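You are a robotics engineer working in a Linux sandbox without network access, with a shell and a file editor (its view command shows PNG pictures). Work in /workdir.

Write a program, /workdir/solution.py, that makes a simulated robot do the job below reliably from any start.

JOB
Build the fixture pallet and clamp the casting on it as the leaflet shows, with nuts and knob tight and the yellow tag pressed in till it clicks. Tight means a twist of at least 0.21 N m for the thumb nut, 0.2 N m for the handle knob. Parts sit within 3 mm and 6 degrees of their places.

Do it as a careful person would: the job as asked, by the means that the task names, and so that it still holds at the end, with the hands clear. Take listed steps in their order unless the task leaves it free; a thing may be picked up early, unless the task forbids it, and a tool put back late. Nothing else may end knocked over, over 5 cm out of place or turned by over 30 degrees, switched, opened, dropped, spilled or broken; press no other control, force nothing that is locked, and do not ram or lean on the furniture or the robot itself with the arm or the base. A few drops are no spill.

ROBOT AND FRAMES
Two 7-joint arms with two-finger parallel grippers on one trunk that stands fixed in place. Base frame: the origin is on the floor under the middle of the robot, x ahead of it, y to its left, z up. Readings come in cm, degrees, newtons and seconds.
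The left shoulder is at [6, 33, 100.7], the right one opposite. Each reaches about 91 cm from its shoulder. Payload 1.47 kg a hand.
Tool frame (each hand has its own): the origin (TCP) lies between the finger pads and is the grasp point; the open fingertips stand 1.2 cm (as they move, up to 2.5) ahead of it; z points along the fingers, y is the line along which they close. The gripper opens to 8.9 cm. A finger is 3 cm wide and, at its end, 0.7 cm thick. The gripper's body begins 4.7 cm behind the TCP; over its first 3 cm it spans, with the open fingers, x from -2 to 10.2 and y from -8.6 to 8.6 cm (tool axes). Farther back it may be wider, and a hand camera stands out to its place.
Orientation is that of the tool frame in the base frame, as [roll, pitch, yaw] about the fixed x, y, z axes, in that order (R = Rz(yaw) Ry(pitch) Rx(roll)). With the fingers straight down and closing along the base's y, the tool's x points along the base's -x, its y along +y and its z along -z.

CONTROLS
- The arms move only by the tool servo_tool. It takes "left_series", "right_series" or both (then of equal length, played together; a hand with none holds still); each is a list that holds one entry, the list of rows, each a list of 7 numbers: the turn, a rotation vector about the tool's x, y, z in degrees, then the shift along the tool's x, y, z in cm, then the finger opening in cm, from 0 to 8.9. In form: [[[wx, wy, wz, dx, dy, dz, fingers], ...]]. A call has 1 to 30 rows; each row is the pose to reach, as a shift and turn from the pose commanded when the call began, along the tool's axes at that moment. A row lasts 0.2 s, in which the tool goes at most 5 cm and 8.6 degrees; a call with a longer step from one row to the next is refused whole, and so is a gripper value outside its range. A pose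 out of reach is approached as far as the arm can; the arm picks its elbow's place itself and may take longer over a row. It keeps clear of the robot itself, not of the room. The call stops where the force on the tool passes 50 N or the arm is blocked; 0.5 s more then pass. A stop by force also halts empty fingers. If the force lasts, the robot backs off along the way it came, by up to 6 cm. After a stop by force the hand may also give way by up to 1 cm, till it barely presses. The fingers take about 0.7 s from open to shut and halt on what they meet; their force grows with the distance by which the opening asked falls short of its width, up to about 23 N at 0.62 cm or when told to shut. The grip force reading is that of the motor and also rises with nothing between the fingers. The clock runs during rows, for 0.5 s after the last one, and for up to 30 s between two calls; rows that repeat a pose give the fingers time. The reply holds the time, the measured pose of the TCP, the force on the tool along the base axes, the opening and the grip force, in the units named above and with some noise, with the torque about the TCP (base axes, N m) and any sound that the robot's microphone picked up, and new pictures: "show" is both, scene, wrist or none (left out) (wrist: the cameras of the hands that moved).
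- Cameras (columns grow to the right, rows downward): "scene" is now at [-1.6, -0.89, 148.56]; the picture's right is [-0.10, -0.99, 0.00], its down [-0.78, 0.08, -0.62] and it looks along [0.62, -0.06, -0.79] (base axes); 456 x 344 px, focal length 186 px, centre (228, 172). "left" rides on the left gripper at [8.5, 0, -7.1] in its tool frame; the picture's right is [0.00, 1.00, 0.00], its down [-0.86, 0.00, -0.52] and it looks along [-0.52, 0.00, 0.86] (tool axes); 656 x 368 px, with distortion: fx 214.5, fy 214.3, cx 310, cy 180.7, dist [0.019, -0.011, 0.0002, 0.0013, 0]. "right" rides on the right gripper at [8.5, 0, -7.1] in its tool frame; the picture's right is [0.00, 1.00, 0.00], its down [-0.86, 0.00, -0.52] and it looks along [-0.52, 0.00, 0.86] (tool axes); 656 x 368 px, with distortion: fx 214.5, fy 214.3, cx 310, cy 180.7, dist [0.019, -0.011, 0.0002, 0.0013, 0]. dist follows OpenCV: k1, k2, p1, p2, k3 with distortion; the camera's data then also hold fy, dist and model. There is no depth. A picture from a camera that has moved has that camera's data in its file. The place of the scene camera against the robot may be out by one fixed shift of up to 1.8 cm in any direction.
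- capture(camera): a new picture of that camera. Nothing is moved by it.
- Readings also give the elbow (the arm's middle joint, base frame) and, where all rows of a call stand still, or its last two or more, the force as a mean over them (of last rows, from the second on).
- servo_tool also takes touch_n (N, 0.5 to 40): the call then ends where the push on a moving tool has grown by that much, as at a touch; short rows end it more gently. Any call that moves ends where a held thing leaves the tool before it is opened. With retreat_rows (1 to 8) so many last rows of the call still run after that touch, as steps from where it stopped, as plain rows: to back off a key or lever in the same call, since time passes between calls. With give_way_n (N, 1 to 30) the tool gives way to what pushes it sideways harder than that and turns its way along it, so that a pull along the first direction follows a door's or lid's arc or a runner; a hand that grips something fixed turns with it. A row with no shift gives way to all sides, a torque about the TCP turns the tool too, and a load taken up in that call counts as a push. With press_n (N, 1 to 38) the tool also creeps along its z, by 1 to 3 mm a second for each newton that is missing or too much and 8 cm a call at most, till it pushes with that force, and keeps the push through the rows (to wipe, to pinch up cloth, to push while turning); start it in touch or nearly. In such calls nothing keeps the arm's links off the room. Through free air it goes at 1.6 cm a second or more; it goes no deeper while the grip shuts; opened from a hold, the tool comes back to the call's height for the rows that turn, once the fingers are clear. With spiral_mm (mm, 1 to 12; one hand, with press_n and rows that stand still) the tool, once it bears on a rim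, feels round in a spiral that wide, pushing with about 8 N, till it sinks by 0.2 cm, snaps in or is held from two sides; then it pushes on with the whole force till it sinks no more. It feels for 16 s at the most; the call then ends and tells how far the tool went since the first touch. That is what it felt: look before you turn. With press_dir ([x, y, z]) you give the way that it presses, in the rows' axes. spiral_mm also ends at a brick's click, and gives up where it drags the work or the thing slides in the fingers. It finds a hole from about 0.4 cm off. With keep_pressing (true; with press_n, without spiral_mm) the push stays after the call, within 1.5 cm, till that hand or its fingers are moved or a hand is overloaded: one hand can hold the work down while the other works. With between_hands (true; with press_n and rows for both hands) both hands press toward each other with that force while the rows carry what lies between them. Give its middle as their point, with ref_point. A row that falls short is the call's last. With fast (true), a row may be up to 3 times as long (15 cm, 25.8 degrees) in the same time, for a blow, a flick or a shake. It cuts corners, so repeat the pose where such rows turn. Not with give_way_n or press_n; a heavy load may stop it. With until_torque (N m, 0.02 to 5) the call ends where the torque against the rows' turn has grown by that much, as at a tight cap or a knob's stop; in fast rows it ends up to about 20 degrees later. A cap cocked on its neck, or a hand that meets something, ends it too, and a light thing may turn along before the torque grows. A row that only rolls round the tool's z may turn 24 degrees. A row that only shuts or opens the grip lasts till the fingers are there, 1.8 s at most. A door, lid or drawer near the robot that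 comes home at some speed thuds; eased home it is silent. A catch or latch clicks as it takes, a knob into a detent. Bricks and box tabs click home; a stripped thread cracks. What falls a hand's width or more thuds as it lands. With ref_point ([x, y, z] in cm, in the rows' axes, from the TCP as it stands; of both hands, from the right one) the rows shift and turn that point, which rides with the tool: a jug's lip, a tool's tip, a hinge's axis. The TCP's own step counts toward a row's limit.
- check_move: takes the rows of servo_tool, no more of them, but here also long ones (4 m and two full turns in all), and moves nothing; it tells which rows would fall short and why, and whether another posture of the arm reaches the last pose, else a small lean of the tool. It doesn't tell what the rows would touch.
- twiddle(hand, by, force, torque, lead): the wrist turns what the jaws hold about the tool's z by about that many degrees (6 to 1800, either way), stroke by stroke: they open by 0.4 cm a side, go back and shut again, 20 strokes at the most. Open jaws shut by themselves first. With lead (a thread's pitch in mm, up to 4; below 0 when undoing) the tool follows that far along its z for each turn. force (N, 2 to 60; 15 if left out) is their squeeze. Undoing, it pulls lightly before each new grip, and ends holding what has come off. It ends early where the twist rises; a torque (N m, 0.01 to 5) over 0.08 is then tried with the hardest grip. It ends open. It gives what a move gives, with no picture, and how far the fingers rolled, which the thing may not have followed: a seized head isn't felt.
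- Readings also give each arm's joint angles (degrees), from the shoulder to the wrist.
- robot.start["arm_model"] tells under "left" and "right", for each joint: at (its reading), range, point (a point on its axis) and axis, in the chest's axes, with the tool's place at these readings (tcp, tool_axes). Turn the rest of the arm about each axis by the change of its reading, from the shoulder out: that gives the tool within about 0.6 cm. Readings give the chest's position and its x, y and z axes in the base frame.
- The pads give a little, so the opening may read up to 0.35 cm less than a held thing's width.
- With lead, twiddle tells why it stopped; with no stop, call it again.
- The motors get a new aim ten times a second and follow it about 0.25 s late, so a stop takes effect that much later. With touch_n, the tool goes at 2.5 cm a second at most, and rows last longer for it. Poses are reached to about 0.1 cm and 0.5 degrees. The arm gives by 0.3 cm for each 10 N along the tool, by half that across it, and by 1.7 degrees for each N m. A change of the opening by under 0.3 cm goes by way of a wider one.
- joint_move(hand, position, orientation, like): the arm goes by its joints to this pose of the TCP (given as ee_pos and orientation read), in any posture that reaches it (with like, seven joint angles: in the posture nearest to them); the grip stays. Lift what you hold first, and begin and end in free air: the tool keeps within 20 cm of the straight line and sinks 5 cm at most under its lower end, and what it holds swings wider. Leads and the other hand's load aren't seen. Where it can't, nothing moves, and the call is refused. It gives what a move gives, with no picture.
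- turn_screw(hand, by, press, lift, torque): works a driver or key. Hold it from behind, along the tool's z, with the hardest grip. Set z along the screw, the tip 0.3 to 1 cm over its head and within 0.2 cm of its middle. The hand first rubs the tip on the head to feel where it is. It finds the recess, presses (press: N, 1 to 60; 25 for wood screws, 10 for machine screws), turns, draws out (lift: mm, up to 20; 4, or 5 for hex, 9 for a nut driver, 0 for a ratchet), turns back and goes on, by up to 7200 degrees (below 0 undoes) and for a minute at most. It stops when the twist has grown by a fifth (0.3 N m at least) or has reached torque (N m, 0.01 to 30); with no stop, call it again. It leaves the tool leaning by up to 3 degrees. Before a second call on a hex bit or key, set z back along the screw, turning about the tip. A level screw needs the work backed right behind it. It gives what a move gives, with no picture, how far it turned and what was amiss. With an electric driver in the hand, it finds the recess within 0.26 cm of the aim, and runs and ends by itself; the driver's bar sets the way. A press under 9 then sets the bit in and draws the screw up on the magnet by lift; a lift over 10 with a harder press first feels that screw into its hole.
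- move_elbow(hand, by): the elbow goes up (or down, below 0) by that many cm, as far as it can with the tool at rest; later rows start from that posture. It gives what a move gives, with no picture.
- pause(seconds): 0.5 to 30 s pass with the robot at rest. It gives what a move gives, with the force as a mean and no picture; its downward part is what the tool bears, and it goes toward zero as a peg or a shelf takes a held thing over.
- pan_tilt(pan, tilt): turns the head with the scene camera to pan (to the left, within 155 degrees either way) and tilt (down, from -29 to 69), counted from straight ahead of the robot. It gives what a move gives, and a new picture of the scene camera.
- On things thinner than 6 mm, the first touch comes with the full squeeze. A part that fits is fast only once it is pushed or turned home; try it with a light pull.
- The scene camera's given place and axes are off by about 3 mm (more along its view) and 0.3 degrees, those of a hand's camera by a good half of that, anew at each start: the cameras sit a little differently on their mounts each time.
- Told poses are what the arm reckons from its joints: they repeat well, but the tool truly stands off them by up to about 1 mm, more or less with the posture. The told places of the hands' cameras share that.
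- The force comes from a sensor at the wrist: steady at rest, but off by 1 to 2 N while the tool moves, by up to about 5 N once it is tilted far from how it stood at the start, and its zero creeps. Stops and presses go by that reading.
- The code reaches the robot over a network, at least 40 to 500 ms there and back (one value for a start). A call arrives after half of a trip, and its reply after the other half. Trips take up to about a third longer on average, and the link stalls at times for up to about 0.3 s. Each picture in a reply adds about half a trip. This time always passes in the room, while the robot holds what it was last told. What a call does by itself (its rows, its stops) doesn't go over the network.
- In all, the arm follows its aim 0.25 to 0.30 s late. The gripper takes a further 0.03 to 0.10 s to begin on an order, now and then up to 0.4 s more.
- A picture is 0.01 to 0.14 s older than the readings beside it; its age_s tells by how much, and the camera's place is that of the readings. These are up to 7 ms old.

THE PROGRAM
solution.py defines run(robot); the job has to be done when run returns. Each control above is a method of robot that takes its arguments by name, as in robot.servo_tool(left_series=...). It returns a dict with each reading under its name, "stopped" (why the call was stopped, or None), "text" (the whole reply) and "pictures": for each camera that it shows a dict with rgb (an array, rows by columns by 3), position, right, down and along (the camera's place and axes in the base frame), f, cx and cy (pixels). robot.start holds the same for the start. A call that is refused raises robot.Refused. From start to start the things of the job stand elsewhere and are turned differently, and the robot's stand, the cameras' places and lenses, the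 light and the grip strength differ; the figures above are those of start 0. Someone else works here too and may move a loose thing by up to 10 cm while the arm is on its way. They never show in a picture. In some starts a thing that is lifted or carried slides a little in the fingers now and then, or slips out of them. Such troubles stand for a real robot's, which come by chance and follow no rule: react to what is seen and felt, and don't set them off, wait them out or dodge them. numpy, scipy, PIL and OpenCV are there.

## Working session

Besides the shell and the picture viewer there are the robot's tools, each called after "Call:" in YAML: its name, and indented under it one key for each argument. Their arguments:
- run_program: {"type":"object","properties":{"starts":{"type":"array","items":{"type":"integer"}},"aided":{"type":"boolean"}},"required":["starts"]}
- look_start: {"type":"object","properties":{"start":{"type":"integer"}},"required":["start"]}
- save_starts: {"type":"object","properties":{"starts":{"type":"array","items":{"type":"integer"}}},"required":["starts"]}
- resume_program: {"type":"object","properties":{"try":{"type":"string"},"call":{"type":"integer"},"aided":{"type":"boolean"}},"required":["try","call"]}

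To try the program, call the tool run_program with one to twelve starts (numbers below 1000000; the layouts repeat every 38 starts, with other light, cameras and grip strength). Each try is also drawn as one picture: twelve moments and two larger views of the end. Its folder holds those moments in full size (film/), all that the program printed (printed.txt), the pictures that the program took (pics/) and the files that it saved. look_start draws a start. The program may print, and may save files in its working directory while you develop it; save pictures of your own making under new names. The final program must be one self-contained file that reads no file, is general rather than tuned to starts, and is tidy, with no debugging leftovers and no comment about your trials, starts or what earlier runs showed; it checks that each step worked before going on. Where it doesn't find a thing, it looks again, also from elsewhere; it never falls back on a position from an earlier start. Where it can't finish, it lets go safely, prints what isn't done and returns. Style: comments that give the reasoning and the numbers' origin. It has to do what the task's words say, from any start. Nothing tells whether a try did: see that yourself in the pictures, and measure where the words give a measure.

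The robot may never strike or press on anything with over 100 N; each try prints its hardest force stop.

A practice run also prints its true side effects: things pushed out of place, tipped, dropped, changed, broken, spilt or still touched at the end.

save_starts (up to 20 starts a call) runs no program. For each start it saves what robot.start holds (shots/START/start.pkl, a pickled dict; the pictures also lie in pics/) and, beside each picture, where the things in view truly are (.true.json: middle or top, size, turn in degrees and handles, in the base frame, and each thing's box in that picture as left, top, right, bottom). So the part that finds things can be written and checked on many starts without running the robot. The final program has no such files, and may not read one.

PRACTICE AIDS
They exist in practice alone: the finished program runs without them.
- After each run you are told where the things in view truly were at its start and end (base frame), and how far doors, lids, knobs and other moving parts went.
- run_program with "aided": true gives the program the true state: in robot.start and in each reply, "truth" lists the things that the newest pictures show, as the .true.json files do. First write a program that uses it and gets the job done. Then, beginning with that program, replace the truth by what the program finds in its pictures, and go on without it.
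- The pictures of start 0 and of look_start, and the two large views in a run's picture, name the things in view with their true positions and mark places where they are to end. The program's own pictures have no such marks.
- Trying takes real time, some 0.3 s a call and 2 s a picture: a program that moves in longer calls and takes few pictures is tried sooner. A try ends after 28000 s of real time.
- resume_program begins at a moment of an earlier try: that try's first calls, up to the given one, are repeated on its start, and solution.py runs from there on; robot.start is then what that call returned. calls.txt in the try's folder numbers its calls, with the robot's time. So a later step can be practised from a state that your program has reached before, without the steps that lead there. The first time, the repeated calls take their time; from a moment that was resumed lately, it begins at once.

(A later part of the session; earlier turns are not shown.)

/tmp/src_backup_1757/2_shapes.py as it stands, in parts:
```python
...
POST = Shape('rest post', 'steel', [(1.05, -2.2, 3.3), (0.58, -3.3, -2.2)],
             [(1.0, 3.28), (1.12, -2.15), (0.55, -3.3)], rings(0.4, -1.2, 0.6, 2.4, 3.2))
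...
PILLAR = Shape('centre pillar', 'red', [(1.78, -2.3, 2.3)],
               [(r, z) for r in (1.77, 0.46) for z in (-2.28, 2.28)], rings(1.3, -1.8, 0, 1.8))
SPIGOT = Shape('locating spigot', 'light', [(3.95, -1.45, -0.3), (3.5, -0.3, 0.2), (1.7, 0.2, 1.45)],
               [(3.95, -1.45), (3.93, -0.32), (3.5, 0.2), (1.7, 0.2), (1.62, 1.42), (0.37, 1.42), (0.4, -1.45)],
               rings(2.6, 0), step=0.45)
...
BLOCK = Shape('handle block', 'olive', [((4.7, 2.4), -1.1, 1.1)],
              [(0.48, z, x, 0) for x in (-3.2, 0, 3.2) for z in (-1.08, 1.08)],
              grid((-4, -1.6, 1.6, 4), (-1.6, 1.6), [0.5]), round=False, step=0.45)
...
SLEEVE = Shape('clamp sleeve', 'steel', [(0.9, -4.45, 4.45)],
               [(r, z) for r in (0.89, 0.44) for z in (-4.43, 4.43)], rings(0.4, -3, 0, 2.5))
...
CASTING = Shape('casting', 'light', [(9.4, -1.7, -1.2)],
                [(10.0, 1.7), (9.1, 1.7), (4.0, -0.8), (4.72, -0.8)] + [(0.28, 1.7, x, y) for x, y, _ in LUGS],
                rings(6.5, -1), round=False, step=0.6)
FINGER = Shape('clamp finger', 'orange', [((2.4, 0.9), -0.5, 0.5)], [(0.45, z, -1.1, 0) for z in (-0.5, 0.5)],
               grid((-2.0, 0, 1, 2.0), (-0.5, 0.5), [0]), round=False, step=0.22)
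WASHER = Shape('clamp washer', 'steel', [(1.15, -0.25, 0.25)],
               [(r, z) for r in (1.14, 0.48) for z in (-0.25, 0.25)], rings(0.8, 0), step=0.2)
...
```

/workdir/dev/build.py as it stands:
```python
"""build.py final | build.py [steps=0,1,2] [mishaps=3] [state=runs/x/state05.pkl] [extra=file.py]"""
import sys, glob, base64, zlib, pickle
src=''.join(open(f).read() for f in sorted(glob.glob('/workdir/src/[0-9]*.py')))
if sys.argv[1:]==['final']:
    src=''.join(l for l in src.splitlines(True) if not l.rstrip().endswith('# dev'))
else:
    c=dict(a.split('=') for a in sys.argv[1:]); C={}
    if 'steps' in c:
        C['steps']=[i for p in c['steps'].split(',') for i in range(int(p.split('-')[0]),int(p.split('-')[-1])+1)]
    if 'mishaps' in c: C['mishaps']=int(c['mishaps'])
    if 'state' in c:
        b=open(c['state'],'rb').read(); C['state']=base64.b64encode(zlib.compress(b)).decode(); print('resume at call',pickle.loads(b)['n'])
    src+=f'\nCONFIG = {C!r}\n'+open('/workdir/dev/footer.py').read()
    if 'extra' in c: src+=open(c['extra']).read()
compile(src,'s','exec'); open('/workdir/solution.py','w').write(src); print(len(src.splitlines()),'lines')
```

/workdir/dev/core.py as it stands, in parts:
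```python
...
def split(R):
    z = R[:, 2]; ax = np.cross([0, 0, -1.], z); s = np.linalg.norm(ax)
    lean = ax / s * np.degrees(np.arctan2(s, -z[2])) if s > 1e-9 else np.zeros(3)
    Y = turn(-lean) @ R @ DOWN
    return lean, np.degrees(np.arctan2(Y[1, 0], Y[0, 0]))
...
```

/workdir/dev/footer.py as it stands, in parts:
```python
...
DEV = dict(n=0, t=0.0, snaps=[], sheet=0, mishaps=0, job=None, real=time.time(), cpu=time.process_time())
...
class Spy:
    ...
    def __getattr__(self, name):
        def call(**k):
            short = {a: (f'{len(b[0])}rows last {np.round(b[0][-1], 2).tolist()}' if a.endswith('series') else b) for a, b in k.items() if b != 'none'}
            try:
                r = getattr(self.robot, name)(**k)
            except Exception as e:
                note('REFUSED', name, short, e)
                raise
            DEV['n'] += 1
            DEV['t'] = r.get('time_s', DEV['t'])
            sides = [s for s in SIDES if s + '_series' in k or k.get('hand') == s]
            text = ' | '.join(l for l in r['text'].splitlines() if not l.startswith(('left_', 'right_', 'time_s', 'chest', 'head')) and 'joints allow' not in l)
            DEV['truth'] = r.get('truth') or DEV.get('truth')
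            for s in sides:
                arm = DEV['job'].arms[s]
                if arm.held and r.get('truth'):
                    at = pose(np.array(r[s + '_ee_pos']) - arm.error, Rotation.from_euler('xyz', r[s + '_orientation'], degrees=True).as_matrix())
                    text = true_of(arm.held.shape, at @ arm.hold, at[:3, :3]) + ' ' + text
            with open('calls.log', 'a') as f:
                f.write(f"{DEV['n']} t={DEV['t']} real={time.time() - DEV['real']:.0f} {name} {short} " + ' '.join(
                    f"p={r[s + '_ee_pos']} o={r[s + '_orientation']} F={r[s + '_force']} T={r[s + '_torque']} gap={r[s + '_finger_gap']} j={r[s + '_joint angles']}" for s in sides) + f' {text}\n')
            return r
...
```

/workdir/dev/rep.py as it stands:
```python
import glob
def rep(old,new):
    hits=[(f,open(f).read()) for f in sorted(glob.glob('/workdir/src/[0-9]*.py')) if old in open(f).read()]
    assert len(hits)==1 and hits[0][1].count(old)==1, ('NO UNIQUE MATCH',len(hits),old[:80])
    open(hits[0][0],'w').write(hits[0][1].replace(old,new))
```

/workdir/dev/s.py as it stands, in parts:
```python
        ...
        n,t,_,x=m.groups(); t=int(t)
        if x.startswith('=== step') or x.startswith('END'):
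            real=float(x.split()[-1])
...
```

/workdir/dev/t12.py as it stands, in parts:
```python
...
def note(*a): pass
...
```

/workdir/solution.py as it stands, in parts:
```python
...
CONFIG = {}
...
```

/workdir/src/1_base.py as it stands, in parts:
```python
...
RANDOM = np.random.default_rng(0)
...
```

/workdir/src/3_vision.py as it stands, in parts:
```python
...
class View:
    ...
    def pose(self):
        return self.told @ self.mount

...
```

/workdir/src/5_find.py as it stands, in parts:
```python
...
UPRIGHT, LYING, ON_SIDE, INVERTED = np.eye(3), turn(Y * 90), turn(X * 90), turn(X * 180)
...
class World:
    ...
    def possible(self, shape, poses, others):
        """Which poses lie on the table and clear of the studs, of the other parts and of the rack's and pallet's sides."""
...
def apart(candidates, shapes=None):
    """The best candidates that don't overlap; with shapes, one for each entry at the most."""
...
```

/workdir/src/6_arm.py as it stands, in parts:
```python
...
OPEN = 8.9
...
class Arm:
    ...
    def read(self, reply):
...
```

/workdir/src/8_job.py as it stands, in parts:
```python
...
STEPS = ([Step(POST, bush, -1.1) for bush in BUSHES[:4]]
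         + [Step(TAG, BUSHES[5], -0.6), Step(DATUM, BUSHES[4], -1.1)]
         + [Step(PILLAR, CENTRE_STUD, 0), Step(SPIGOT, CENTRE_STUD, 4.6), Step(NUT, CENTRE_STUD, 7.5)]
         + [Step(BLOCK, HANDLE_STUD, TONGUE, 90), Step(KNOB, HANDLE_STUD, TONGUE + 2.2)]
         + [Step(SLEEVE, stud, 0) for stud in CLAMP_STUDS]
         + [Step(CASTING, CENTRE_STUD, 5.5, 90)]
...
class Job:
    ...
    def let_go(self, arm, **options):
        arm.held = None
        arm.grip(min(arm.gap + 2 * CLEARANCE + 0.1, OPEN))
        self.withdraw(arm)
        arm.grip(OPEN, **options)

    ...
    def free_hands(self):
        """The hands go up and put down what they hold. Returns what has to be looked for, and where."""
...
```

```bash
cd /workdir/dev; cat > /tmp/e.py <<'EOF'
from rep import rep
rep("""                        # the sweep is too coarse to tell the ends apart
""","""                        # The sweep is too coarse to tell the ends apart.
""")
rep("""                    if self.possible(shape, thing.pose[None], others)[0]:
                        found.append(thing)
""","""                    thing.merit -= 0.15 * (shape is POST and axes is INVERTED)      # a fall hardly ever ends so
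                    if self.possible(shape, thing.pose[None], others)[0]:
                        found.append(thing)
""")
EOF
PYTHONPATH=. python /tmp/e.py
python - <<'EOF'
s=open('/workdir/dev/footer.py').read()
s=s.replace("""            short = {a:""","""            if time.time() - DEV['real'] > CONFIG.get('limit', 4200):
                raise SystemError('real time limit')
            short = {a:""")
open('/workdir/dev/footer.py','w').write(s)
s=open('/workdir/dev/build.py').read()
s=s.replace("    if 'mishaps' in c: C['mishaps']=int(c['mishaps'])\n","    for k in ('mishaps','limit'):\n        if k in c: C[k]=int(c[k])\n    if 'drops' in c: C['drops']=[i for p in c['drops'].split(',') for i in range(int(p.split('-')[0]),int(p.split('-')[-1])+1)]\n")
open('/workdir/dev/build.py','w').write(s)
EOF
cat > drop.py <<'EOF'


# ---- drop test: each listed step's part is let fall once on its way; nuts are only started
_follow, _insist, _seek = follow, Job.insist, Job.seek


def follow(paths, **options):
    arm = next(iter(paths))
    if len(paths) == 1 and arm.held and DEV.get('drop') is arm.held.shape and len(paths[arm]) > 11 and 'touch_n' not in options:
        DEV['drop'] = None
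        n = int(RANDOM.integers(8, 11))
        rows = arm.rows(paths[arm][:n])
        rows[n - 2:, 6] = min(arm.width + 1.5, 8.9)
        arm.read(arm.robot.servo_tool(**{arm.side + '_series': [rows.tolist()]}))
        arm.aim = arm.at
        reply = dict(_follow({arm: np.array([arm.aim])}), stopped='drop test')
        note('DROP', arm.held.shape.name, arm.at[:3, 3], arm.gap)
        return reply
    return _follow(paths, **options)


def insist(self, step):
    DEV['drop'] = step.shape if STEPS.index(step) in CONFIG.get('drops', []) else None
    DEV['mishaps'] = 0
    try:
        _insist(self, step)
    except (Mishap, SystemError) as e:
        if 'real time' in str(e):
            raise
        note('FAILED', e)
        with contextlib.suppress(Mishap):
            self.free_hands()
        self.at_seat = None
        if step.shape in (PILLAR, SPIGOT, BLOCK, SLEEVE, CASTING, FINGER, WASHER):
            DEV['skip'] = True


def seek(self, thing, place, views=()):
    _seek(self, thing, place, views)
    note('FOUND', thing, 'truth', [(t['centre'], t['tilt']) for t in DEV.get('truth') or [] if t['name'] == thing.shape.name])


def tighten(self, thing, seat):
    self.let_go(next(a for a in self.arms.values() if a.opening < OPEN))


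Job.insist, Job.seek, Job.tighten = insist, seek, tighten
EOF
cd ..; python dev/build.py drops=1-12,14-19 mishaps=4 limit=3300 extra=dev/drop.py; cd dev; python t8.py 5 19; python t12.py 21 31 36 5
```

```text
2298 lines
5 20s post:60@90 post:50@90
19 16s tag:39@180!59
5 68,1: post:r4.1[30,60] post:<slee r3.0[15,15]>r10.1[30,30]>r3.4[45,45] tag:r4.0[30,30] ball:r4.7[60,60] slee:l2.9[45,45] fing:r6.2>l3.2[30,30] wash:l4.1[30,30] hops 3 21s
21 53,11: post:r6.7[15,15]>r3.4[30,60] slee:DRAG(4.0 [44.27 -2.22] [3. 0.] r@15)<pre fing r4.8>l3.0[30,30] hops 2 14s
31 63,1: tag:<slee r2.9>r2.4[15,15] ball:r3.6[45,45] fing:r5.8>l2.9[15,15] fing:r3.5 nut:r9.2[45,45]>r3.9[60,30](r300@0) hops 3 17s
36 53,11: slee:DRAG(4.3 [43.07 -2.55] [-5.54  2.3 ] l@15)<pre fing l4.7><pre nut r4.0>r2.9[30,30] nut:r8.9[45,45]>r3.1[60,30](l300@0) hops 3 14s
```

```bash
cd /workdir; python - <<'EOF'
s=open('dev/drop.py').read()
s=s.replace("    self.let_go(next(a for a in self.arms.values() if a.opening < OPEN))\n","    for a in self.arms.values():\n        if a.opening < OPEN:\n            self.let_go(a)\n")
open('dev/drop.py','w').write(s)
EOF
python dev/build.py drops=1-12,14-19 mishaps=4 limit=3000 extra=dev/drop.py
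```

```text
2300 lines
```

Call:
run_program:
  starts: [1,9,13,19]
  aided: true

```text
start 1: the program ran to its end; ended at 1756 s after 693 calls; force stops 0; side effects: fp knob was dropped, not set down; fp post3 was dropped, not set down; fp handle was dropped, not set down; fp ball was dropped, not set down; fp nut0 was dropped, not set down; fp nut1 was dropped, not set down; picture: runs/019_start1/film.png
truly, at the start (base frame, cm): rest post middle [58.5, -25.0, 77.8], turned -55.0 degrees; rest post middle [77.3, -37.4, 77.3], turned 23.0 degrees; rest post middle [47.7, -48.1, 77.3], turned -151.0 degrees; rest post middle [75.7, -17.6, 77.3], turned 96.0 degrees; centre pillar middle [50.7, -16.7, 77.9], turned 45.0 degrees; locating spigot middle [43.9, 18.4, 75.5], turned 78.0 degrees; datum ball middle [43.0, -11.2, 76.7], turned 123.0 degrees; handle block middle [46.8, 28.5, 75.1], turned 8.0 degrees; casting middle [66.6, 38.9, 75.7], turned 93.0 degrees; clamp sleeve middle [66.0, -32.0, 80.1], turned -90.0 degrees; clamp finger middle [72.0, -12.3, 74.5], turned 56.0 degrees; clamp washer middle [42.5, -32.0, 76.6], turned -90.0 degrees; clamp sleeve middle [66.0, -39.0, 80.1], turned -90.0 degrees; clamp finger middle [36.1, -18.7, 74.9], turned 94.0 degrees; clamp washer middle [42.5, -39.0, 76.6], turned -90.0 degrees; thumb nut middle [55.7, 15.4, 74.8], turned 10.0 degrees
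truly, at the end (base frame, cm): rest post middle [65.4, 5.0, 79.4], turned -140.0 degrees; rest post middle [50.6, 5.0, 79.4], turned -135.0 degrees; rest post middle [65.4, -2.9, 79.4], turned 59.0 degrees; rest post middle [72.7, -5.4, 75.1], turned 154.0 degrees; centre pillar middle [58.0, 1.1, 79.5], turned -122.0 degrees; locating spigot middle [58.0, 1.1, 83.3], turned -37.0 degrees; handle block middle [42.8, 1.1, 77.9], turned -90.0 degrees; casting middle [57.9, 1.1, 84.4], turned 54.0 degrees; clamp sleeve middle [67.5, 8.7, 81.7], turned -31.0 degrees; clamp finger middle [66.6, 8.0, 86.6], turned -145.0 degrees; clamp washer middle [45.3, -28.0, 75.8], turned -106.0 degrees; clamp sleeve middle [48.4, -6.5, 81.7], turned -136.0 degrees; clamp finger middle [36.1, -18.7, 74.9], turned 94.0 degrees; clamp washer middle [67.5, 8.7, 87.4], turned 176.0 degrees; thumb nut middle [58.0, 1.0, 86.2], turned -125.0 degrees; thumb nut middle [48.4, -6.6, 89.1], turned 11.0 degrees
rest post: the rest post slipped from the fingers
rest post: the rest post slipped from the fingers
rest post: there is no way to grip the rest post
rest post: there is no way to grip the rest post
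rest post: there is no way to grip the rest post
rest post: the rest post slipped from the fingers
tag: the tag slipped from the fingers
datum ball: the datum ball slipped from the fingers
centre pillar: the centre pillar slipped from the fingers
locating spigot: the locating spigot slipped from the fingers
thumb nut: the thumb nut slipped from the fingers
handle block: the handle block slipped from the fingers
handle knob: the handle knob slipped from the fingers
clamp sleeve: the clamp sleeve slipped from the fingers
clamp sleeve: the clamp sleeve slipped from the fingers
clamp finger: there is no way to grip the clamp finger
clamp finger: the clamp finger slipped from the fingers
clamp finger: the clamp finger slipped from the fingers
clamp finger: there is no way to grip the clamp finger
clamp finger: there is no way to grip the clamp finger
clamp finger: there is no way to grip the clamp finger
clamp finger: there is no way to grip the clamp finger
clamp washer: the clamp washer slipped from the fingers
clamp washer: there is no way to grip the clamp washer
clamp washer: there is no way to grip the clamp washer
clamp washer: there is no way to grip the clamp washer
clamp washer: there is no way to grip the clamp washer
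thumb nut: the thumb nut slipped from the fingers
thumb nut: the thumb nut slipped from the fingers
sim 1756 real 2338 cpu 277 calls 693

start 9: the program ran to its end; ended at 2605 s after 700 calls; force stops 0; side effects: none; picture: runs/019_start9/film.png
truly, at the start (base frame, cm): rest post middle [63.5, -20.0, 77.8], turned -13.0 degrees; rest post middle [82.5, -19.7, 77.3], turned 147.0 degrees; rest post middle [54.4, -44.2, 77.3], turned 13.0 degrees; rest post middle [62.1, -6.1, 77.3], turned -96.0 degrees; centre pillar middle [79.9, -16.8, 75.7], turned -72.0 degrees; locating spigot middle [43.4, 24.9, 75.5], turned 44.0 degrees; datum ball middle [82.0, 10.2, 76.7], turned -99.0 degrees; handle block middle [45.7, 50.5, 75.1], turned 79.0 degrees; casting middle [69.3, 40.9, 75.7], turned 11.0 degrees; clamp sleeve middle [71.0, -27.0, 80.1], turned -90.0 degrees; clamp finger middle [42.4, -21.2, 75.6], turned 180.0 degrees; clamp washer middle [47.5, -27.0, 76.6], turned -90.0 degrees; clamp sleeve middle [71.0, -34.0, 80.1], turned -90.0 degrees; clamp finger middle [48.1, -8.1, 74.5], turned -15.0 degrees; clamp washer middle [47.5, -34.0, 76.6], turned -90.0 degrees; thumb nut middle [49.6, -18.8, 76.4], turned -161.0 degrees
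truly, at the end (base frame, cm): rest post middle [70.1, -4.6, 75.1], turned 62.0 degrees; rest post middle [56.7, 9.3, 78.3], turned 59.0 degrees; rest post middle [70.4, 10.0, 79.4], turned -111.0 degrees; centre pillar middle [63.0, 6.0, 79.5], turned -32.0 degrees; locating spigot middle [63.0, 6.1, 83.3], turned -179.0 degrees; datum ball middle [84.2, 6.0, 74.9], turned 179.0 degrees; handle block middle [47.8, 6.0, 77.9], turned -90.0 degrees; casting middle [62.1, 8.5, 84.1], turned -92.0 degrees; clamp sleeve middle [53.5, -1.5, 81.7], turned 90.0 degrees; clamp finger middle [42.3, -21.2, 75.6], turned -180.0 degrees; clamp washer middle [47.5, -27.0, 76.6], turned -90.0 degrees; clamp sleeve middle [72.5, 13.6, 81.7], turned -90.0 degrees; clamp finger middle [60.3, -17.1, 76.1], turned 0.0 degrees; clamp washer middle [47.5, -34.0, 76.6], turned -90.0 degrees; thumb nut middle [63.0, 6.0, 86.2], turned -21.0 degrees; thumb nut middle [54.7, -7.9, 74.8], turned 150.0 degrees
rest post: the rest post slipped from the fingers
rest post: the rest post slipped from the fingers
rest post: the rest post slipped from the fingers
rest post: there is no way to grip the rest post
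rest post: there is no way to grip the rest post
rest post: there is no way to grip the rest post
tag: the tag slipped from the fingers
tag: there is no way to grip the tag
tag: there is no way to grip the tag
tag: there is no way to grip the tag
datum ball: there is no way to grip the rest post
datum ball: the datum ball does not hold still in the pictures
datum ball: the datum ball slipped from the fingers
datum ball: there is no way to grip the datum ball
centre pillar: the centre pillar slipped from the fingers
locating spigot: the locating spigot slipped from the fingers
thumb nut: the thumb nut slipped from the fingers
handle block: the handle block slipped from the fingers
handle knob: the handle knob slipped from the fingers
handle knob: there is no way to grip the handle knob
handle knob: there is no way to grip the handle knob
handle knob: there is no way to grip the handle knob
clamp sleeve: the clamp sleeve slipped from the fingers
clamp sleeve: the clamp sleeve slipped from the fingers
casting: the casting slipped from the fingers
casting: the casting is not seen well in the hand
casting: no casting is to be seen
ution.py", line 2147, in call
    raise SystemError('real time limit')
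SystemError: real time limit

sim 2605 real 3014 cpu 590 calls 700

start 13: the program ran to its end; ended at 2326 s after 763 calls; force stops 0; side effects: none; picture: runs/019_start13/film.png
truly, at the start (base frame, cm): rest post middle [64.8, -48.7, 77.3], turned 36.0 degrees; rest post middle [79.5, -11.8, 77.3], turned -30.0 degrees; rest post middle [83.9, -16.9, 77.3], turned -38.0 degrees; rest post middle [55.3, -10.6, 77.3], turned -179.0 degrees; centre pillar middle [70.4, -16.3, 77.9], turned -127.0 degrees; locating spigot middle [46.7, 19.0, 75.5], turned 158.0 degrees; datum ball middle [67.9, -10.2, 76.7], turned 1.0 degrees; handle block middle [69.6, 53.0, 75.1], turned -156.0 degrees; casting middle [65.2, 27.5, 75.7], turned -94.0 degrees; clamp sleeve middle [76.0, -32.0, 80.1], turned -90.0 degrees; clamp finger middle [69.7, -22.8, 76.1], turned 37.0 degrees; clamp washer middle [52.5, -32.0, 76.6], turned -90.0 degrees; clamp sleeve middle [76.0, -39.0, 80.1], turned -90.0 degrees; clamp finger middle [45.6, -2.8, 74.5], turned -68.0 degrees; clamp washer middle [52.5, -39.0, 76.6], turned -90.0 degrees; thumb nut middle [50.4, -46.2, 74.8], turned 99.0 degrees
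truly, at the end (base frame, cm): rest post middle [60.6, 5.0, 79.4], turned -161.0 degrees; rest post middle [75.4, -3.0, 79.4], turned 46.0 degrees; rest post middle [60.6, -3.0, 79.4], turned 57.0 degrees; centre pillar middle [68.0, 1.0, 79.5], turned -66.0 degrees; locating spigot middle [56.6, 13.8, 75.5], turned 165.0 degrees; datum ball middle [67.9, -8.6, 76.5], turned -9.0 degrees; handle block middle [67.3, 47.9, 76.4], turned -129.0 degrees; casting middle [68.0, 1.0, 84.4], turned -90.0 degrees; clamp sleeve middle [58.5, -6.6, 81.7], turned -172.0 degrees; clamp finger middle [76.6, 7.9, 86.6], turned -141.0 degrees; clamp washer middle [52.5, -32.0, 76.6], turned -90.0 degrees; clamp sleeve middle [77.5, 8.6, 81.7], turned -41.0 degrees; clamp finger middle [59.3, 0.3, 77.7], turned -98.0 degrees; clamp washer middle [52.5, -39.0, 76.6], turned -90.0 degrees; thumb nut middle [68.0, 1.0, 86.2], turned -23.0 degrees; thumb nut middle [85.2, -27.9, 74.8], turned -71.0 degrees
rest post: the rest post slipped from the fingers
rest post: the rest post slipped from the fingers
rest post: the rest post slipped from the fingers
rest post: the fingers met something on the way to the rest post
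rest post: the rest post slipped from the fingers
rest post: the fingers met something on the way to the rest post
tag: no tag is to be seen
tag: no tag is to be seen
tag: no tag is to be seen
tag: no tag is to be seen
datum ball: the fingers did not close well on the datum ball
datum ball: the fingers did not close well on the datum ball
datum ball: the fingers did not close well on the datum ball
datum ball: there is no way to grip the datum ball
centre pillar: the centre pillar slipped from the fingers
locating spigot: the locating spigot slipped from the fingers
locating spigot: the fingers did not close well on the locating spigot
locating spigot: the fingers did not close well on the locating spigot
locating spigot: no locating spigot is to be seen
thumb nut: the thumb nut slipped from the fingers
handle block: the handle block slipped from the fingers
handle block: there is no way to grip the handle block
handle block: there is no way to grip the handle block
handle block: there is no way to grip the handle block
handle knob: the handle knob slipped from the fingers
clamp sleeve: the clamp sleeve slipped from the fingers
clamp sleeve: the clamp sleeve slipped from the fingers
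clamp finger: the clamp finger slipped from the fingers
ution.py", line 2147, in call
    raise SystemError('real time limit')
SystemError: real time limit

sim 2326 real 3005 cpu 507 calls 763

start 19: the program ran to its end; ended at 2615 s after 730 calls; force stops 0; side effects: fp knob on the floor; fp tag on the floor; fp knob was dropped, not set down; fp spigot was dropped, not set down; fp pillar was dropped, not set down; fp handle was dropped, not set down; picture: runs/019_start19/film.png
truly, at the start (base frame, cm): rest post middle [65.1, 2.6, 77.3], turned -130.0 degrees; rest post middle [78.9, 2.5, 77.3], turned 159.0 degrees; rest post middle [58.1, 3.6, 77.3], turned 29.0 degrees; rest post middle [50.9, 4.1, 77.3], turned 73.0 degrees; centre pillar middle [65.1, -32.1, 76.3], turned -35.0 degrees; locating spigot middle [55.9, 33.1, 75.5], turned 137.0 degrees; datum ball middle [81.2, 19.8, 76.7], turned -179.0 degrees; handle block middle [75.8, 32.1, 75.1], turned -47.0 degrees; casting middle [71.2, 55.1, 75.7], turned 29.0 degrees; clamp sleeve middle [71.0, -17.0, 80.1], turned -90.0 degrees; clamp finger middle [41.7, 1.8, 74.5], turned -101.0 degrees; clamp washer middle [47.5, -17.0, 76.6], turned -90.0 degrees; clamp sleeve middle [71.0, -24.0, 80.1], turned -90.0 degrees; clamp finger middle [72.6, -29.9, 74.5], turned 27.0 degrees; clamp washer middle [47.5, -24.0, 76.6], turned -90.0 degrees; thumb nut middle [61.8, -25.7, 76.4], turned 57.0 degrees
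truly, at the end (base frame, cm): rest post middle [70.4, 20.0, 79.4], turned -115.0 degrees; rest post middle [83.2, 1.8, 75.1], turned 26.0 degrees; rest post middle [70.4, 12.0, 79.4], turned -32.0 degrees; locating spigot middle [63.0, 16.0, 83.3], turned -71.0 degrees; datum ball middle [81.2, 19.8, 76.7], turned -179.0 degrees; handle block middle [72.4, 30.2, 76.4], turned -55.0 degrees; casting middle [62.9, 16.1, 84.4], turned 18.0 degrees; clamp sleeve middle [72.5, 23.6, 81.7], turned -158.0 degrees; clamp finger middle [54.4, 9.2, 86.6], turned 39.0 degrees; clamp washer middle [52.0, -9.9, 75.8], turned -90.0 degrees; clamp sleeve middle [53.5, 8.4, 81.7], turned -2.0 degrees; clamp finger middle [71.6, 22.8, 86.6], turned -141.0 degrees; clamp washer middle [72.5, 23.5, 87.4], turned -89.0 degrees; thumb nut middle [61.8, -25.7, 76.4], turned 57.0 degrees; thumb nut middle [63.0, 16.0, 86.2], turned 174.0 degrees; thumb nut middle [47.9, -32.0, 74.8], turned 121.0 degrees
rest post: the rest post slipped from the fingers
rest post: the rest post slipped from the fingers
rest post: there is no way to grip the rest post
rest post: there is no way to grip the rest post
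rest post: there is no way to grip the rest post
rest post: there is no way to grip the rest post
tag: the tag slipped from the fingers
tag: no tag is to be seen
tag: no tag is to be seen
tag: no tag is to be seen
datum ball: the datum ball does not hold still in the pictures
datum ball: the datum ball does not hold still in the pictures
datum ball: the datum ball does not hold still in the pictures
datum ball: the datum ball does not hold still in the pictures
centre pillar: the fingers did not close well on the centre pillar
centre pillar: the centre pillar slipped from the fingers
locating spigot: the locating spigot slipped from the fingers
thumb nut: the thumb nut slipped from the fingers
handle block: the handle block slipped from the fingers
handle block: there is no way to grip the handle block
handle block: there is no way to grip the handle block
handle block: there is no way to grip the handle block
handle knob: the handle knob slipped from the fingers
handle knob: there is no way to grip the handle knob
handle knob: there is no way to grip the handle knob
handle knob: there is no way to grip the handle knob
clamp sleeve: the clamp sleeve slipped from the fingers
clamp sleeve: the clamp sleeve slipped from the fingers
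clamp finger: the clamp finger slipped from the fingers
clamp finger: the clamp finger slipped from the fingers
clamp washer: the clamp washer slipped from the fingers
ution.py", line 2147, in call
    raise SystemError('real time limit')
SystemError: real time limit

sim 2615 real 3001 cpu 564 calls 730
```

```bash
cd /workdir; for s in 1 9 13 19; do echo "## $s"; grep -h "DROP\|FOUND\|FAILED\|=== step" runs/019_start$s/notes.txt | sed 's/ cpu[0-9]*//; s/z\[-*0\. *-*0\. *1\.\] //; s/-0\. /0 /g; s/0\. /0 /g; s/  */ /g; s/rest post/post/; s/thumb nut/nut/; s/clamp //; s/ real.*//; s/=== step/S/' | cut -c1-200 | awk '{sub(/^\[[0-9]+ [0-9]+s\] S/,"S")} 1' | tr '\n' '|' | sed 's/|S /\nS /g' | cut -c1-420; echo; done
```

```text
## 1
S 0 post
S 1 post|[34 100s] DROP post [ 71.04 -11.45 92.02] 0.0|[40 112s] FOUND <post [71.32 -0.64 75.05] z[0 -1. 0.] yaw -90 m0.60> truth [([65.4, 5.0, 79.4], 0), ([77.3, -37.4, 77.3], 0), ([47.7, -48.1, 77.3], 0), ([68.7, -12.4, 75.7], 103)]
S 2 post|[61 162s] DROP post [ 71.41 -28.58 91.9 ] 0.0|[67 175s] FOUND <post [ 74.29 -28.35 75.05] z[-0.27 0.96 0 ] yaw 106 m0.54> truth [([65.4, 5.0, 79.4], 0), ([73.9, -28.6, 75.1], 91), ([65.4, -2.9, 79.4], 0), ([68.7, -12.4, 75.7], 103)]
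S 3 post|[132 396s] DROP post [ 65.14 -16.31 89.18] 0.0|[132 396s] FAILED too many mishaps
S 4 tag|[145 419s] DROP tag [ 56.07 -33.46 89.77] 0.0|[151 430s] FOUND <tag [ 57.23 -39.44 76.45] yaw 0 m0.75> truth []
S 5 datum ball|[173 478s] DROP datum ball [48.45 -9.63 94.32] 0.0|[179 488s] FOUND <datum ball [ 42.67 -16.77 76.5 ] z[-0.49 -0.87 0 ] yaw -120 m0.41> truth [([42.7, -16.8, 76.5], 92)]
S 6 centre pillar|[215 571s] DROP centre pillar [ 52.97 -11.21 90.79] 0.0|[221 582s] FOUND <centre pillar [ 51.22 -16.08 77.9 ] yaw 0 m0.95> truth [([51.3, -16.1, 77.9], 0)]
S 7 locating spigot|[240 627s] DROP locating spigot [49.85 11.09 90.75] 0.0|[246 638s] FOUND <locating spigot [45.04 16.95 75.45] yaw 0 m0.80> truth [([45.1, 16.9, 75.5], 0)]
S 8 nut|[265 679s] DROP nut [ 60.96 -41.4 89.32] 0.0|[271 691s] FOUND <nut [ 61.1 -44.59 74.8 ] yaw 0 m0.80> truth [([55.7, 15.4, 74.8], 0)]
S 9 handle block|[299 750s] DROP handle block [45.35 19.04 89.82] 0.0|[305 761s] FOUND <handle block [45.13 18.04 75.1 ] yaw 155 m0.90> truth [([45.2, 18.0, 75.1], 0)]
S 10 handle knob|[328 810s] DROP handle knob [47.48 31.23 90.13] 0.0|[334 822s] FOUND <handle knob [43.24 30.47 75.55] z[ 0 0 -1.] yaw 0 m0.43> truth []
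S 11 sleeve|[381 957s] DROP sleeve [ 65.38 -21.72 96.02] 0.0|[387 969s] FOUND <sleeve [ 66.76 -24.25 76.5 ] z[0.14 0.99 0 ] yaw 82 m1.24> truth [([66.0, -32.0, 80.1], 0), ([66.9, -24.3, 76.5], 90)]
S 12 sleeve|[410 1032s] DROP sleeve [ 63.23 -22.34 89.51] 0.0|[416 1043s] FOUND <sleeve [ 61.46 -20.71 76.5 ] z[0.44 0.9 0 ] yaw 64 m1.08> truth [([67.5, 8.7, 81.7], 0), ([61.4, -20.8, 76.5], 90)]
S 13 casting
S 14 finger|[464 1184s] DROP finger [ 66.35 -13.49 89.37] 0.0|[470 1196s] FOUND <finger [ 69.02 -13.22 74.5 ] yaw -9 m0.68> truth [([69.1, -13.3, 74.5], 0), ([36.1, -18.7, 74.9], 90)]|[497 1261s] FOUND <finger [ 42.63 -19.61 76.1 ] yaw 47 m0.83> truth [([42.7, -19.7, 76.1], 0), ([36.1, -18.7, 74.9], 90)]
S 15 finger|[546 1401s] FAILED too many mishaps
S 16 washer|[559 1438s] DROP washer [ 46.11 -25.7 89.44] 0.0|[565 1448s] FOUND <washer [ 45.24 -27.93 75.85] yaw 0 m0.87> truth [([45.3, -28.0, 75.8], 0), ([42.5, -39.0, 76.6], 0)]
S 17 washer|[602 1557s] FAILED too many mishaps
S 18 nut|[614 1581s] DROP nut [ 55.14 -15.31 90.87] 0.0|[620 1591s] FOUND <nut [ 48.2 -22.44 76.4 ] z[ 0 0 -1.] yaw 0 m0.70> truth [([58.0, 1.0, 86.2], 0)]
S 19 nut|[649 1654s] DROP nut [ 46.1 -20.76 89.76] 0.0|[655 1665s] FOUND <nut [ 46.55 -23.9 76.4 ] z[ 0 0 -1.] yaw 0 m0.75> truth [([58.0, 1.0, 86.2], 0)]|

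## 9
S 0 post
S 1 post|[33 117s] DROP post [ 58.56 -34.44 91.94] 0.0|[39 130s] FOUND <post [ 59.98 -45.34 75.05] z[-0.19 0.98 0 ] yaw 101 m0.39> truth [([63.5, -20.0, 77.8], 0), ([82.5, -19.7, 77.3], 0), ([59.4, -45.5, 75.1], 91), ([70.4, 10.0, 79.4], 0)]
S 2 post|[61 189s] DROP post [71.66 -8.49 93.09] 0.0|[67 205s] FOUND <post [71.13 -7.39 75.05] z[-0.95 0.32 0 ] yaw 161 m0.50> truth [([70.4, 2.1, 79.4], 0), ([71.0, -7.4, 75.1], 91), ([59.4, -45.5, 75.1], 91), ([70.4, 10.0, 79.4], 0)]
S 3 post|[92 287s] DROP post [68.31 -8.71 89.68] 0.0|[111 351s] FOUND <post [71.78 -4.82 75.05] z[ 0.87 -0.49 0 ] yaw -29 m0.33> truth [([70.4, 2.1, 79.4], 0), ([71.7, -4.9, 75.1], 91), ([56.7, 9.3, 78.3], 91), ([70.4, 10.0, 79.4], 0)]|[134 453s] FOUND <post [47.14 7.77 77.95] z[-0.02 -1. 0 ] yaw -91 m0.27> truth [([70.4, 2.1, 79.4], 0), ([70.2, -4.4, 75.1], 91), ([56.7, 9.3, 78.3], 91), ([70.4, 10.0, 79.4], 0)]|[157
S 4 tag|[170 585s] DROP tag [47.17 -0.56 89.8 ] 0.0|[176 597s] FOUND <tag [41.35 -4.76 74.85] z[ 0 0 -1.] yaw 0 m0.65> truth []|[211 702s] FAILED too many mishaps
S 5 datum ball|[234 828s] FOUND <post [47.18 7.88 77.95] z[ 0 -1. 0.] yaw -90 m0.27> truth [([70.4, 2.1, 79.4], 0), ([70.2, -4.4, 75.1], 91), ([56.7, 9.3, 78.3], 91), ([70.4, 10.0, 79.4], 0)]|[275 1071s] DROP datum ball [74.66 4.66 89.76] 0.0|[282 1090s] FOUND <datum ball [84.29 6.09 74.9 ] z[0.04 1. 0 ] yaw 87 m0.45> truth [([84.2, 6.0, 74.9], 92)]|[295 1162s] FAILED too many mishaps
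S 6 centre pillar|[312 1220s] DROP centre pillar [ 77.22 -15.09 90.36] 0.0|[318 1236s] FOUND <centre pillar [ 77.84 -13.76 75.78] z[0.85 0.52 0 ] yaw 32 m0.85> truth [([77.7, -13.8, 75.8], 90)]
S 7 locating spigot|[348 1336s] DROP locating spigot [45.93 22.59 90.74] 0.0|[354 1348s] FOUND <locating spigot [44.34 24.14 75.45] yaw 0 m0.80> truth [([44.2, 24.1, 75.5], 0)]
S 8 nut|[376 1401s] DROP nut [ 51.26 -15.82 89.38] 0.0|[383 1418s] FOUND <nut [ 50.51 -17.07 76.4 ] yaw 0 m0.79> truth [([50.4, -17.1, 76.4], 0)]
S 9 handle block|[412 1480s] DROP handle block [45.84 46.21 90.13] 0.0|[418 1493s] FOUND <handle block [44.55 49.1 75.1 ] yaw 98 m0.73> truth [([44.5, 49.1, 75.1], 0)]
S 10 handle knob|[440 1547s] DROP handle knob [46.27 31.05 90.13] 0.0|[458 1607s] FOUND <handle knob [91.79 30.12 75.35] z[ 0.46 -0.89 0 ] yaw -63 m0.35> truth []|[481 1718s] FOUND <handle knob [91.66 30.05 75.35] z[ 0.48 -0.88 0 ] yaw -61 m0.34> truth []|[505 1834s] FOUND <handle knob [91.93 30.23 75.35] z[ 0.48 -0.88 0 ] yaw -62 m0.34> truth []|[528 1943s] FOUND <handle knob [92.91 30.69 75.35] z[ 0.45 -0.89 0 ] ya
S 11 sleeve|[599 2248s] DROP sleeve [ 70.89 -18.21 93.22] 0.0|[605 2261s] FOUND <sleeve [ 70.71 -21.97 80.05] yaw 0 m0.83> truth [([70.6, -22.0, 80.1], 0), ([71.0, -34.0, 80.1], 0)]
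S 12 sleeve|[626 2322s] DROP sleeve [ 64.15 -15.14 93.95] 0.0|[632 2336s] FOUND <sleeve [ 66.95 -17.23 80.05] yaw 0 m0.76> truth [([66.8, -17.2, 80.1], 0), ([72.5, 13.6, 81.7], 0)]
S 13 casting|[658 2413s] FOUND <casting [62.06 32.52 75.7 ] yaw -15 m1.02> truth [([61.9, 32.5, 75.7], 0)]|[686 2501s] FOUND <casting ?> truth [([62.1, 8.5, 84.1], 29)]|

## 13
S 0 post
S 1 post|[36 118s] DROP post [ 67.8 -35.02 91.8 ] 0.0|[42 128s] FOUND <post [ 68.56 -38.7 76.65] z[0.48 0.88 0 ] yaw 61 m0.67> truth [([68.6, -38.6, 76.7], 91), ([79.5, -11.8, 77.3], 0), ([83.9, -16.9, 77.3], 0), ([75.4, 5.0, 79.4], 0)]
S 2 post|[62 172s] DROP post [69.9 -4.24 92.32] 0.0|[81 229s] FOUND <post [ 67.09 -11.53 75.05] z[ 0.99 -0.11 0 ] yaw -6 m0.43> truth [([68.6, -38.6, 76.7], 91), ([75.4, -3.0, 79.4], 0), ([67.0, -11.2, 75.1], 91), ([75.4, 5.0, 79.4], 0)]|[99 318s] FOUND <post [ 62.51 -21.2 76.65] z[-0.95 0.31 0 ] yaw 162 m0.70> truth [([62.4, -21.2, 76.7], 91), ([75.4, -3.0, 79.4], 0), ([67.0, -11.2, 75.1], 91), ([75.4, 5.0, 79.4], 0
S 3 post|[176 561s] FOUND <post [ 64.73 -12.04 75.05] z[ 1. -0.04 0 ] yaw -2 m0.63> truth [([60.6, 5.0, 79.4], 0), ([75.4, -3.0, 79.4], 0), ([64.7, -12.0, 75.1], 91), ([75.4, 5.0, 79.4], 0)]|[186 596s] DROP post [ 62.77 -14.22 89.24] 0.0|[194 618s] FOUND <post [62.23 -9.37 75.05] z[ 0.98 -0.18 0 ] yaw -10 m0.54> truth [([60.6, 5.0, 79.4], 0), ([75.4, -3.0, 79.4], 0), ([62.2, -9.3, 75.1], 91), ([75.4, 5.0, 79.4], 0)]|
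S 4 tag|[268 870s] FOUND <tag ?> truth []|[324 1104s] FAILED too many mishaps
S 5 datum ball|[369 1212s] FAILED too many mishaps
S 6 centre pillar|[382 1255s] DROP centre pillar [ 61.55 -21.55 90.72] 0.0|[388 1265s] FOUND <centre pillar [ 60.01 -24.28 77.9 ] yaw 0 m0.96> truth [([60.0, -24.2, 77.9], 0)]
S 7 locating spigot|[408 1308s] DROP locating spigot [61.15 7.23 91.58] 0.0|[427 1363s] FOUND <locating spigot [65.21 27.49 75.95] yaw 0 m0.41> truth [([56.0, 12.8, 77.2], 30)]|[478 1536s] FOUND <locating spigot ?> truth [([56.0, 12.8, 77.2], 30)]|[478 1536s] FAILED too many mishaps
S 8 nut|[491 1582s] DROP nut [62.34 -5.85 94.72] 0.0|[498 1599s] FOUND <nut [59.89 -9.86 74.8 ] yaw 0 m0.61> truth [([85.2, -27.9, 74.8], 0)]
S 9 handle block|[528 1664s] DROP handle block [65.56 39.35 89.86] 0.0|[535 1678s] FOUND <handle block [67.38 47.81 76.4 ] z[ 0.78 -0.63 0 ] yaw 51 m0.74> truth [([67.3, 47.9, 76.4], 90)]|[554 1721s] FAILED too many mishaps
S 10 handle knob|[567 1764s] DROP handle knob [52.02 40.8 90.08] 0.0|[585 1814s] FOUND <handle knob [52.74 53.77 75.55] z[ 0 0 -1.] yaw 0 m0.32> truth []
S 11 sleeve|[633 1977s] DROP sleeve [ 75.65 -21.85 95.4 ] 0.0|[639 1988s] FOUND <sleeve [ 76.27 -28.27 80.05] yaw 0 m0.85> truth [([76.0, -32.0, 80.1], 0), ([76.2, -28.2, 80.1], 0)]
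S 12 sleeve|[662 2050s] DROP sleeve [ 70.53 -24.94 95.79] 0.0|[668 2061s] FOUND <sleeve [ 70.61 -33.16 76.5 ] z[0.45 0.89 0 ] yaw 63 m1.02> truth [([70.6, -33.1, 76.5], 90), ([77.5, 8.6, 81.7], 0)]
S 13 casting
S 14 finger|[706 2159s] DROP finger [59.51 1.88 92.51] 0.0|[727 2222s] FOUND <finger ?> truth [([69.7, -22.8, 76.1], 0), ([59.3, 0.3, 77.7], 180)]
S 15 finger|

## 19
S 0 post
S 1 post|[32 115s] DROP post [62.31 6.2 91.49] 0.0|[39 133s] FOUND <post [65.56 4.54 75.05] z[ 1. -0.04 0 ] yaw -2 m0.58> truth [([70.4, 20.0, 79.4], 0), ([78.9, 2.5, 77.3], 0), ([65.5, 4.6, 75.1], 91), ([50.9, 4.1, 77.3], 0)]
S 2 post|[64 206s] DROP post [76.46 3.86 91.86] 0.0|[82 266s] FOUND <post [83.24 1.76 75.05] z[ 0.52 -0.86 0 ] yaw -59 m0.36> truth [([70.4, 20.0, 79.4], 0), ([83.2, 1.8, 75.1], 91), ([65.5, 4.6, 75.1], 91), ([70.4, 12.0, 79.4], 0)]|[97 351s] FOUND <post [63.11 4.56 75.05] z[ 1. -0.08 0 ] yaw -5 m0.55> truth [([70.4, 20.0, 79.4], 0), ([83.2, 1.8, 75.1], 91), ([63.2, 4.6, 75.1], 91), ([70.4, 12.0, 79.4], 0)]
S 3 post|[151 527s] FAILED too many mishaps
S 4 tag|[165 565s] DROP tag [ 42.5 -10.16 89.73] 0.0|[183 622s] FOUND <tag ?> truth []|[235 900s] FAILED too many mishaps
S 5 datum ball|[338 1482s] FAILED too many mishaps
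S 6 centre pillar|[357 1531s] FOUND <centre pillar [ 62.39 -39.3 76.3 ] yaw 0 m1.00> truth [([62.5, -39.2, 76.3], 0)]|[365 1549s] DROP centre pillar [ 62.84 -29.32 90.84] 0.0|[371 1562s] FOUND <centre pillar [ 61.42 -31.21 76.3 ] yaw 0 m0.98> truth [([61.5, -31.2, 76.3], 0)]
S 7 locating spigot|[392 1616s] DROP locating spigot [56.88 30.72 90.84] 0.0|[398 1628s] FOUND <locating spigot [56.25 32.45 75.45] yaw 0 m0.80> truth [([56.2, 32.5, 75.5], 0)]
S 8 nut|[418 1678s] DROP nut [69.99 6.36 89.72] 0.0|[424 1693s] FOUND <nut [71.31 4.97 74.8 ] yaw 0 m0.72> truth [([71.4, 5.0, 74.8], 0)]
S 9 handle block|[455 1780s] DROP handle block [73.53 30.69 94.9 ] 0.0|[462 1796s] FOUND <handle block [72.42 30.13 76.4 ] z[0.83 0.56 0 ] yaw 124 m0.72> truth [([72.4, 30.2, 76.4], 90)]|[481 1846s] FAILED too many mishaps
S 10 handle knob|[494 1893s] DROP handle knob [47.9 30.66 90.11] 0.0|[512 1952s] FOUND <handle knob [73.57 32.02 75.35] z[0.86 0.51 0 ] yaw 31 m0.21> truth []|[531 2053s] FOUND <handle knob [ 93.47 -10.08 75.55] yaw 0 m0.19> truth []|[550 2130s] FAILED too many mishaps
S 11 sleeve|[563 2186s] DROP sleeve [70.65 -1.72 93.51] 0.0|[569 2200s] FOUND <sleeve [ 71.32 -10.31 80.05] yaw 0 m0.77> truth [([71.3, -10.2, 80.1], 0), ([71.0, -24.0, 80.1], 0)]
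S 12 sleeve|[591 2260s] DROP sleeve [ 63.97 -13.16 93.96] 0.0|[597 2272s] FOUND <sleeve [ 67.38 -16.66 80.05] yaw 0 m0.70> truth [([72.5, 23.6, 81.7], 0), ([67.5, -16.6, 80.1], 0)]
S 13 casting
S 14 finger|[635 2369s] DROP finger [52.57 9.71 95.04] 0.0|[641 2382s] FOUND <finger [49.12 7.93 74.67] z[ 0 -0.06 1. ] yaw -105 m0.59 lean> truth [([49.2, 8.0, 74.5], 0), ([72.6, -29.9, 74.5], 0)]
S 15 finger|[679 2495s] FOUND <finger [45.1 3.64 74.5 ] yaw -109 m0.68> truth [([45.1, 3.6, 74.5], 0), ([71.6, 22.8, 86.6], 0)]|[687 2514s] DROP finger [45.76 4.09 91.75] 0.0|[693 2527s] FOUND <finger [40.94 5.38 74.5 ] yaw -0 m0.68> truth [([41.0, 5.4, 74.5], 180), ([71.6, 22.8, 86.6], 0)]
S 16 washer|[713 2576s] DROP washer [54.82 -4.99 89.01] 0.0|[719 2589s] FOUND <washer [52.05 -9.94 75.85] yaw 0 m0.85> truth [([52.0, -9.9, 75.8], 0), ([47.5, -24.0, 76.6], 0)]|
```

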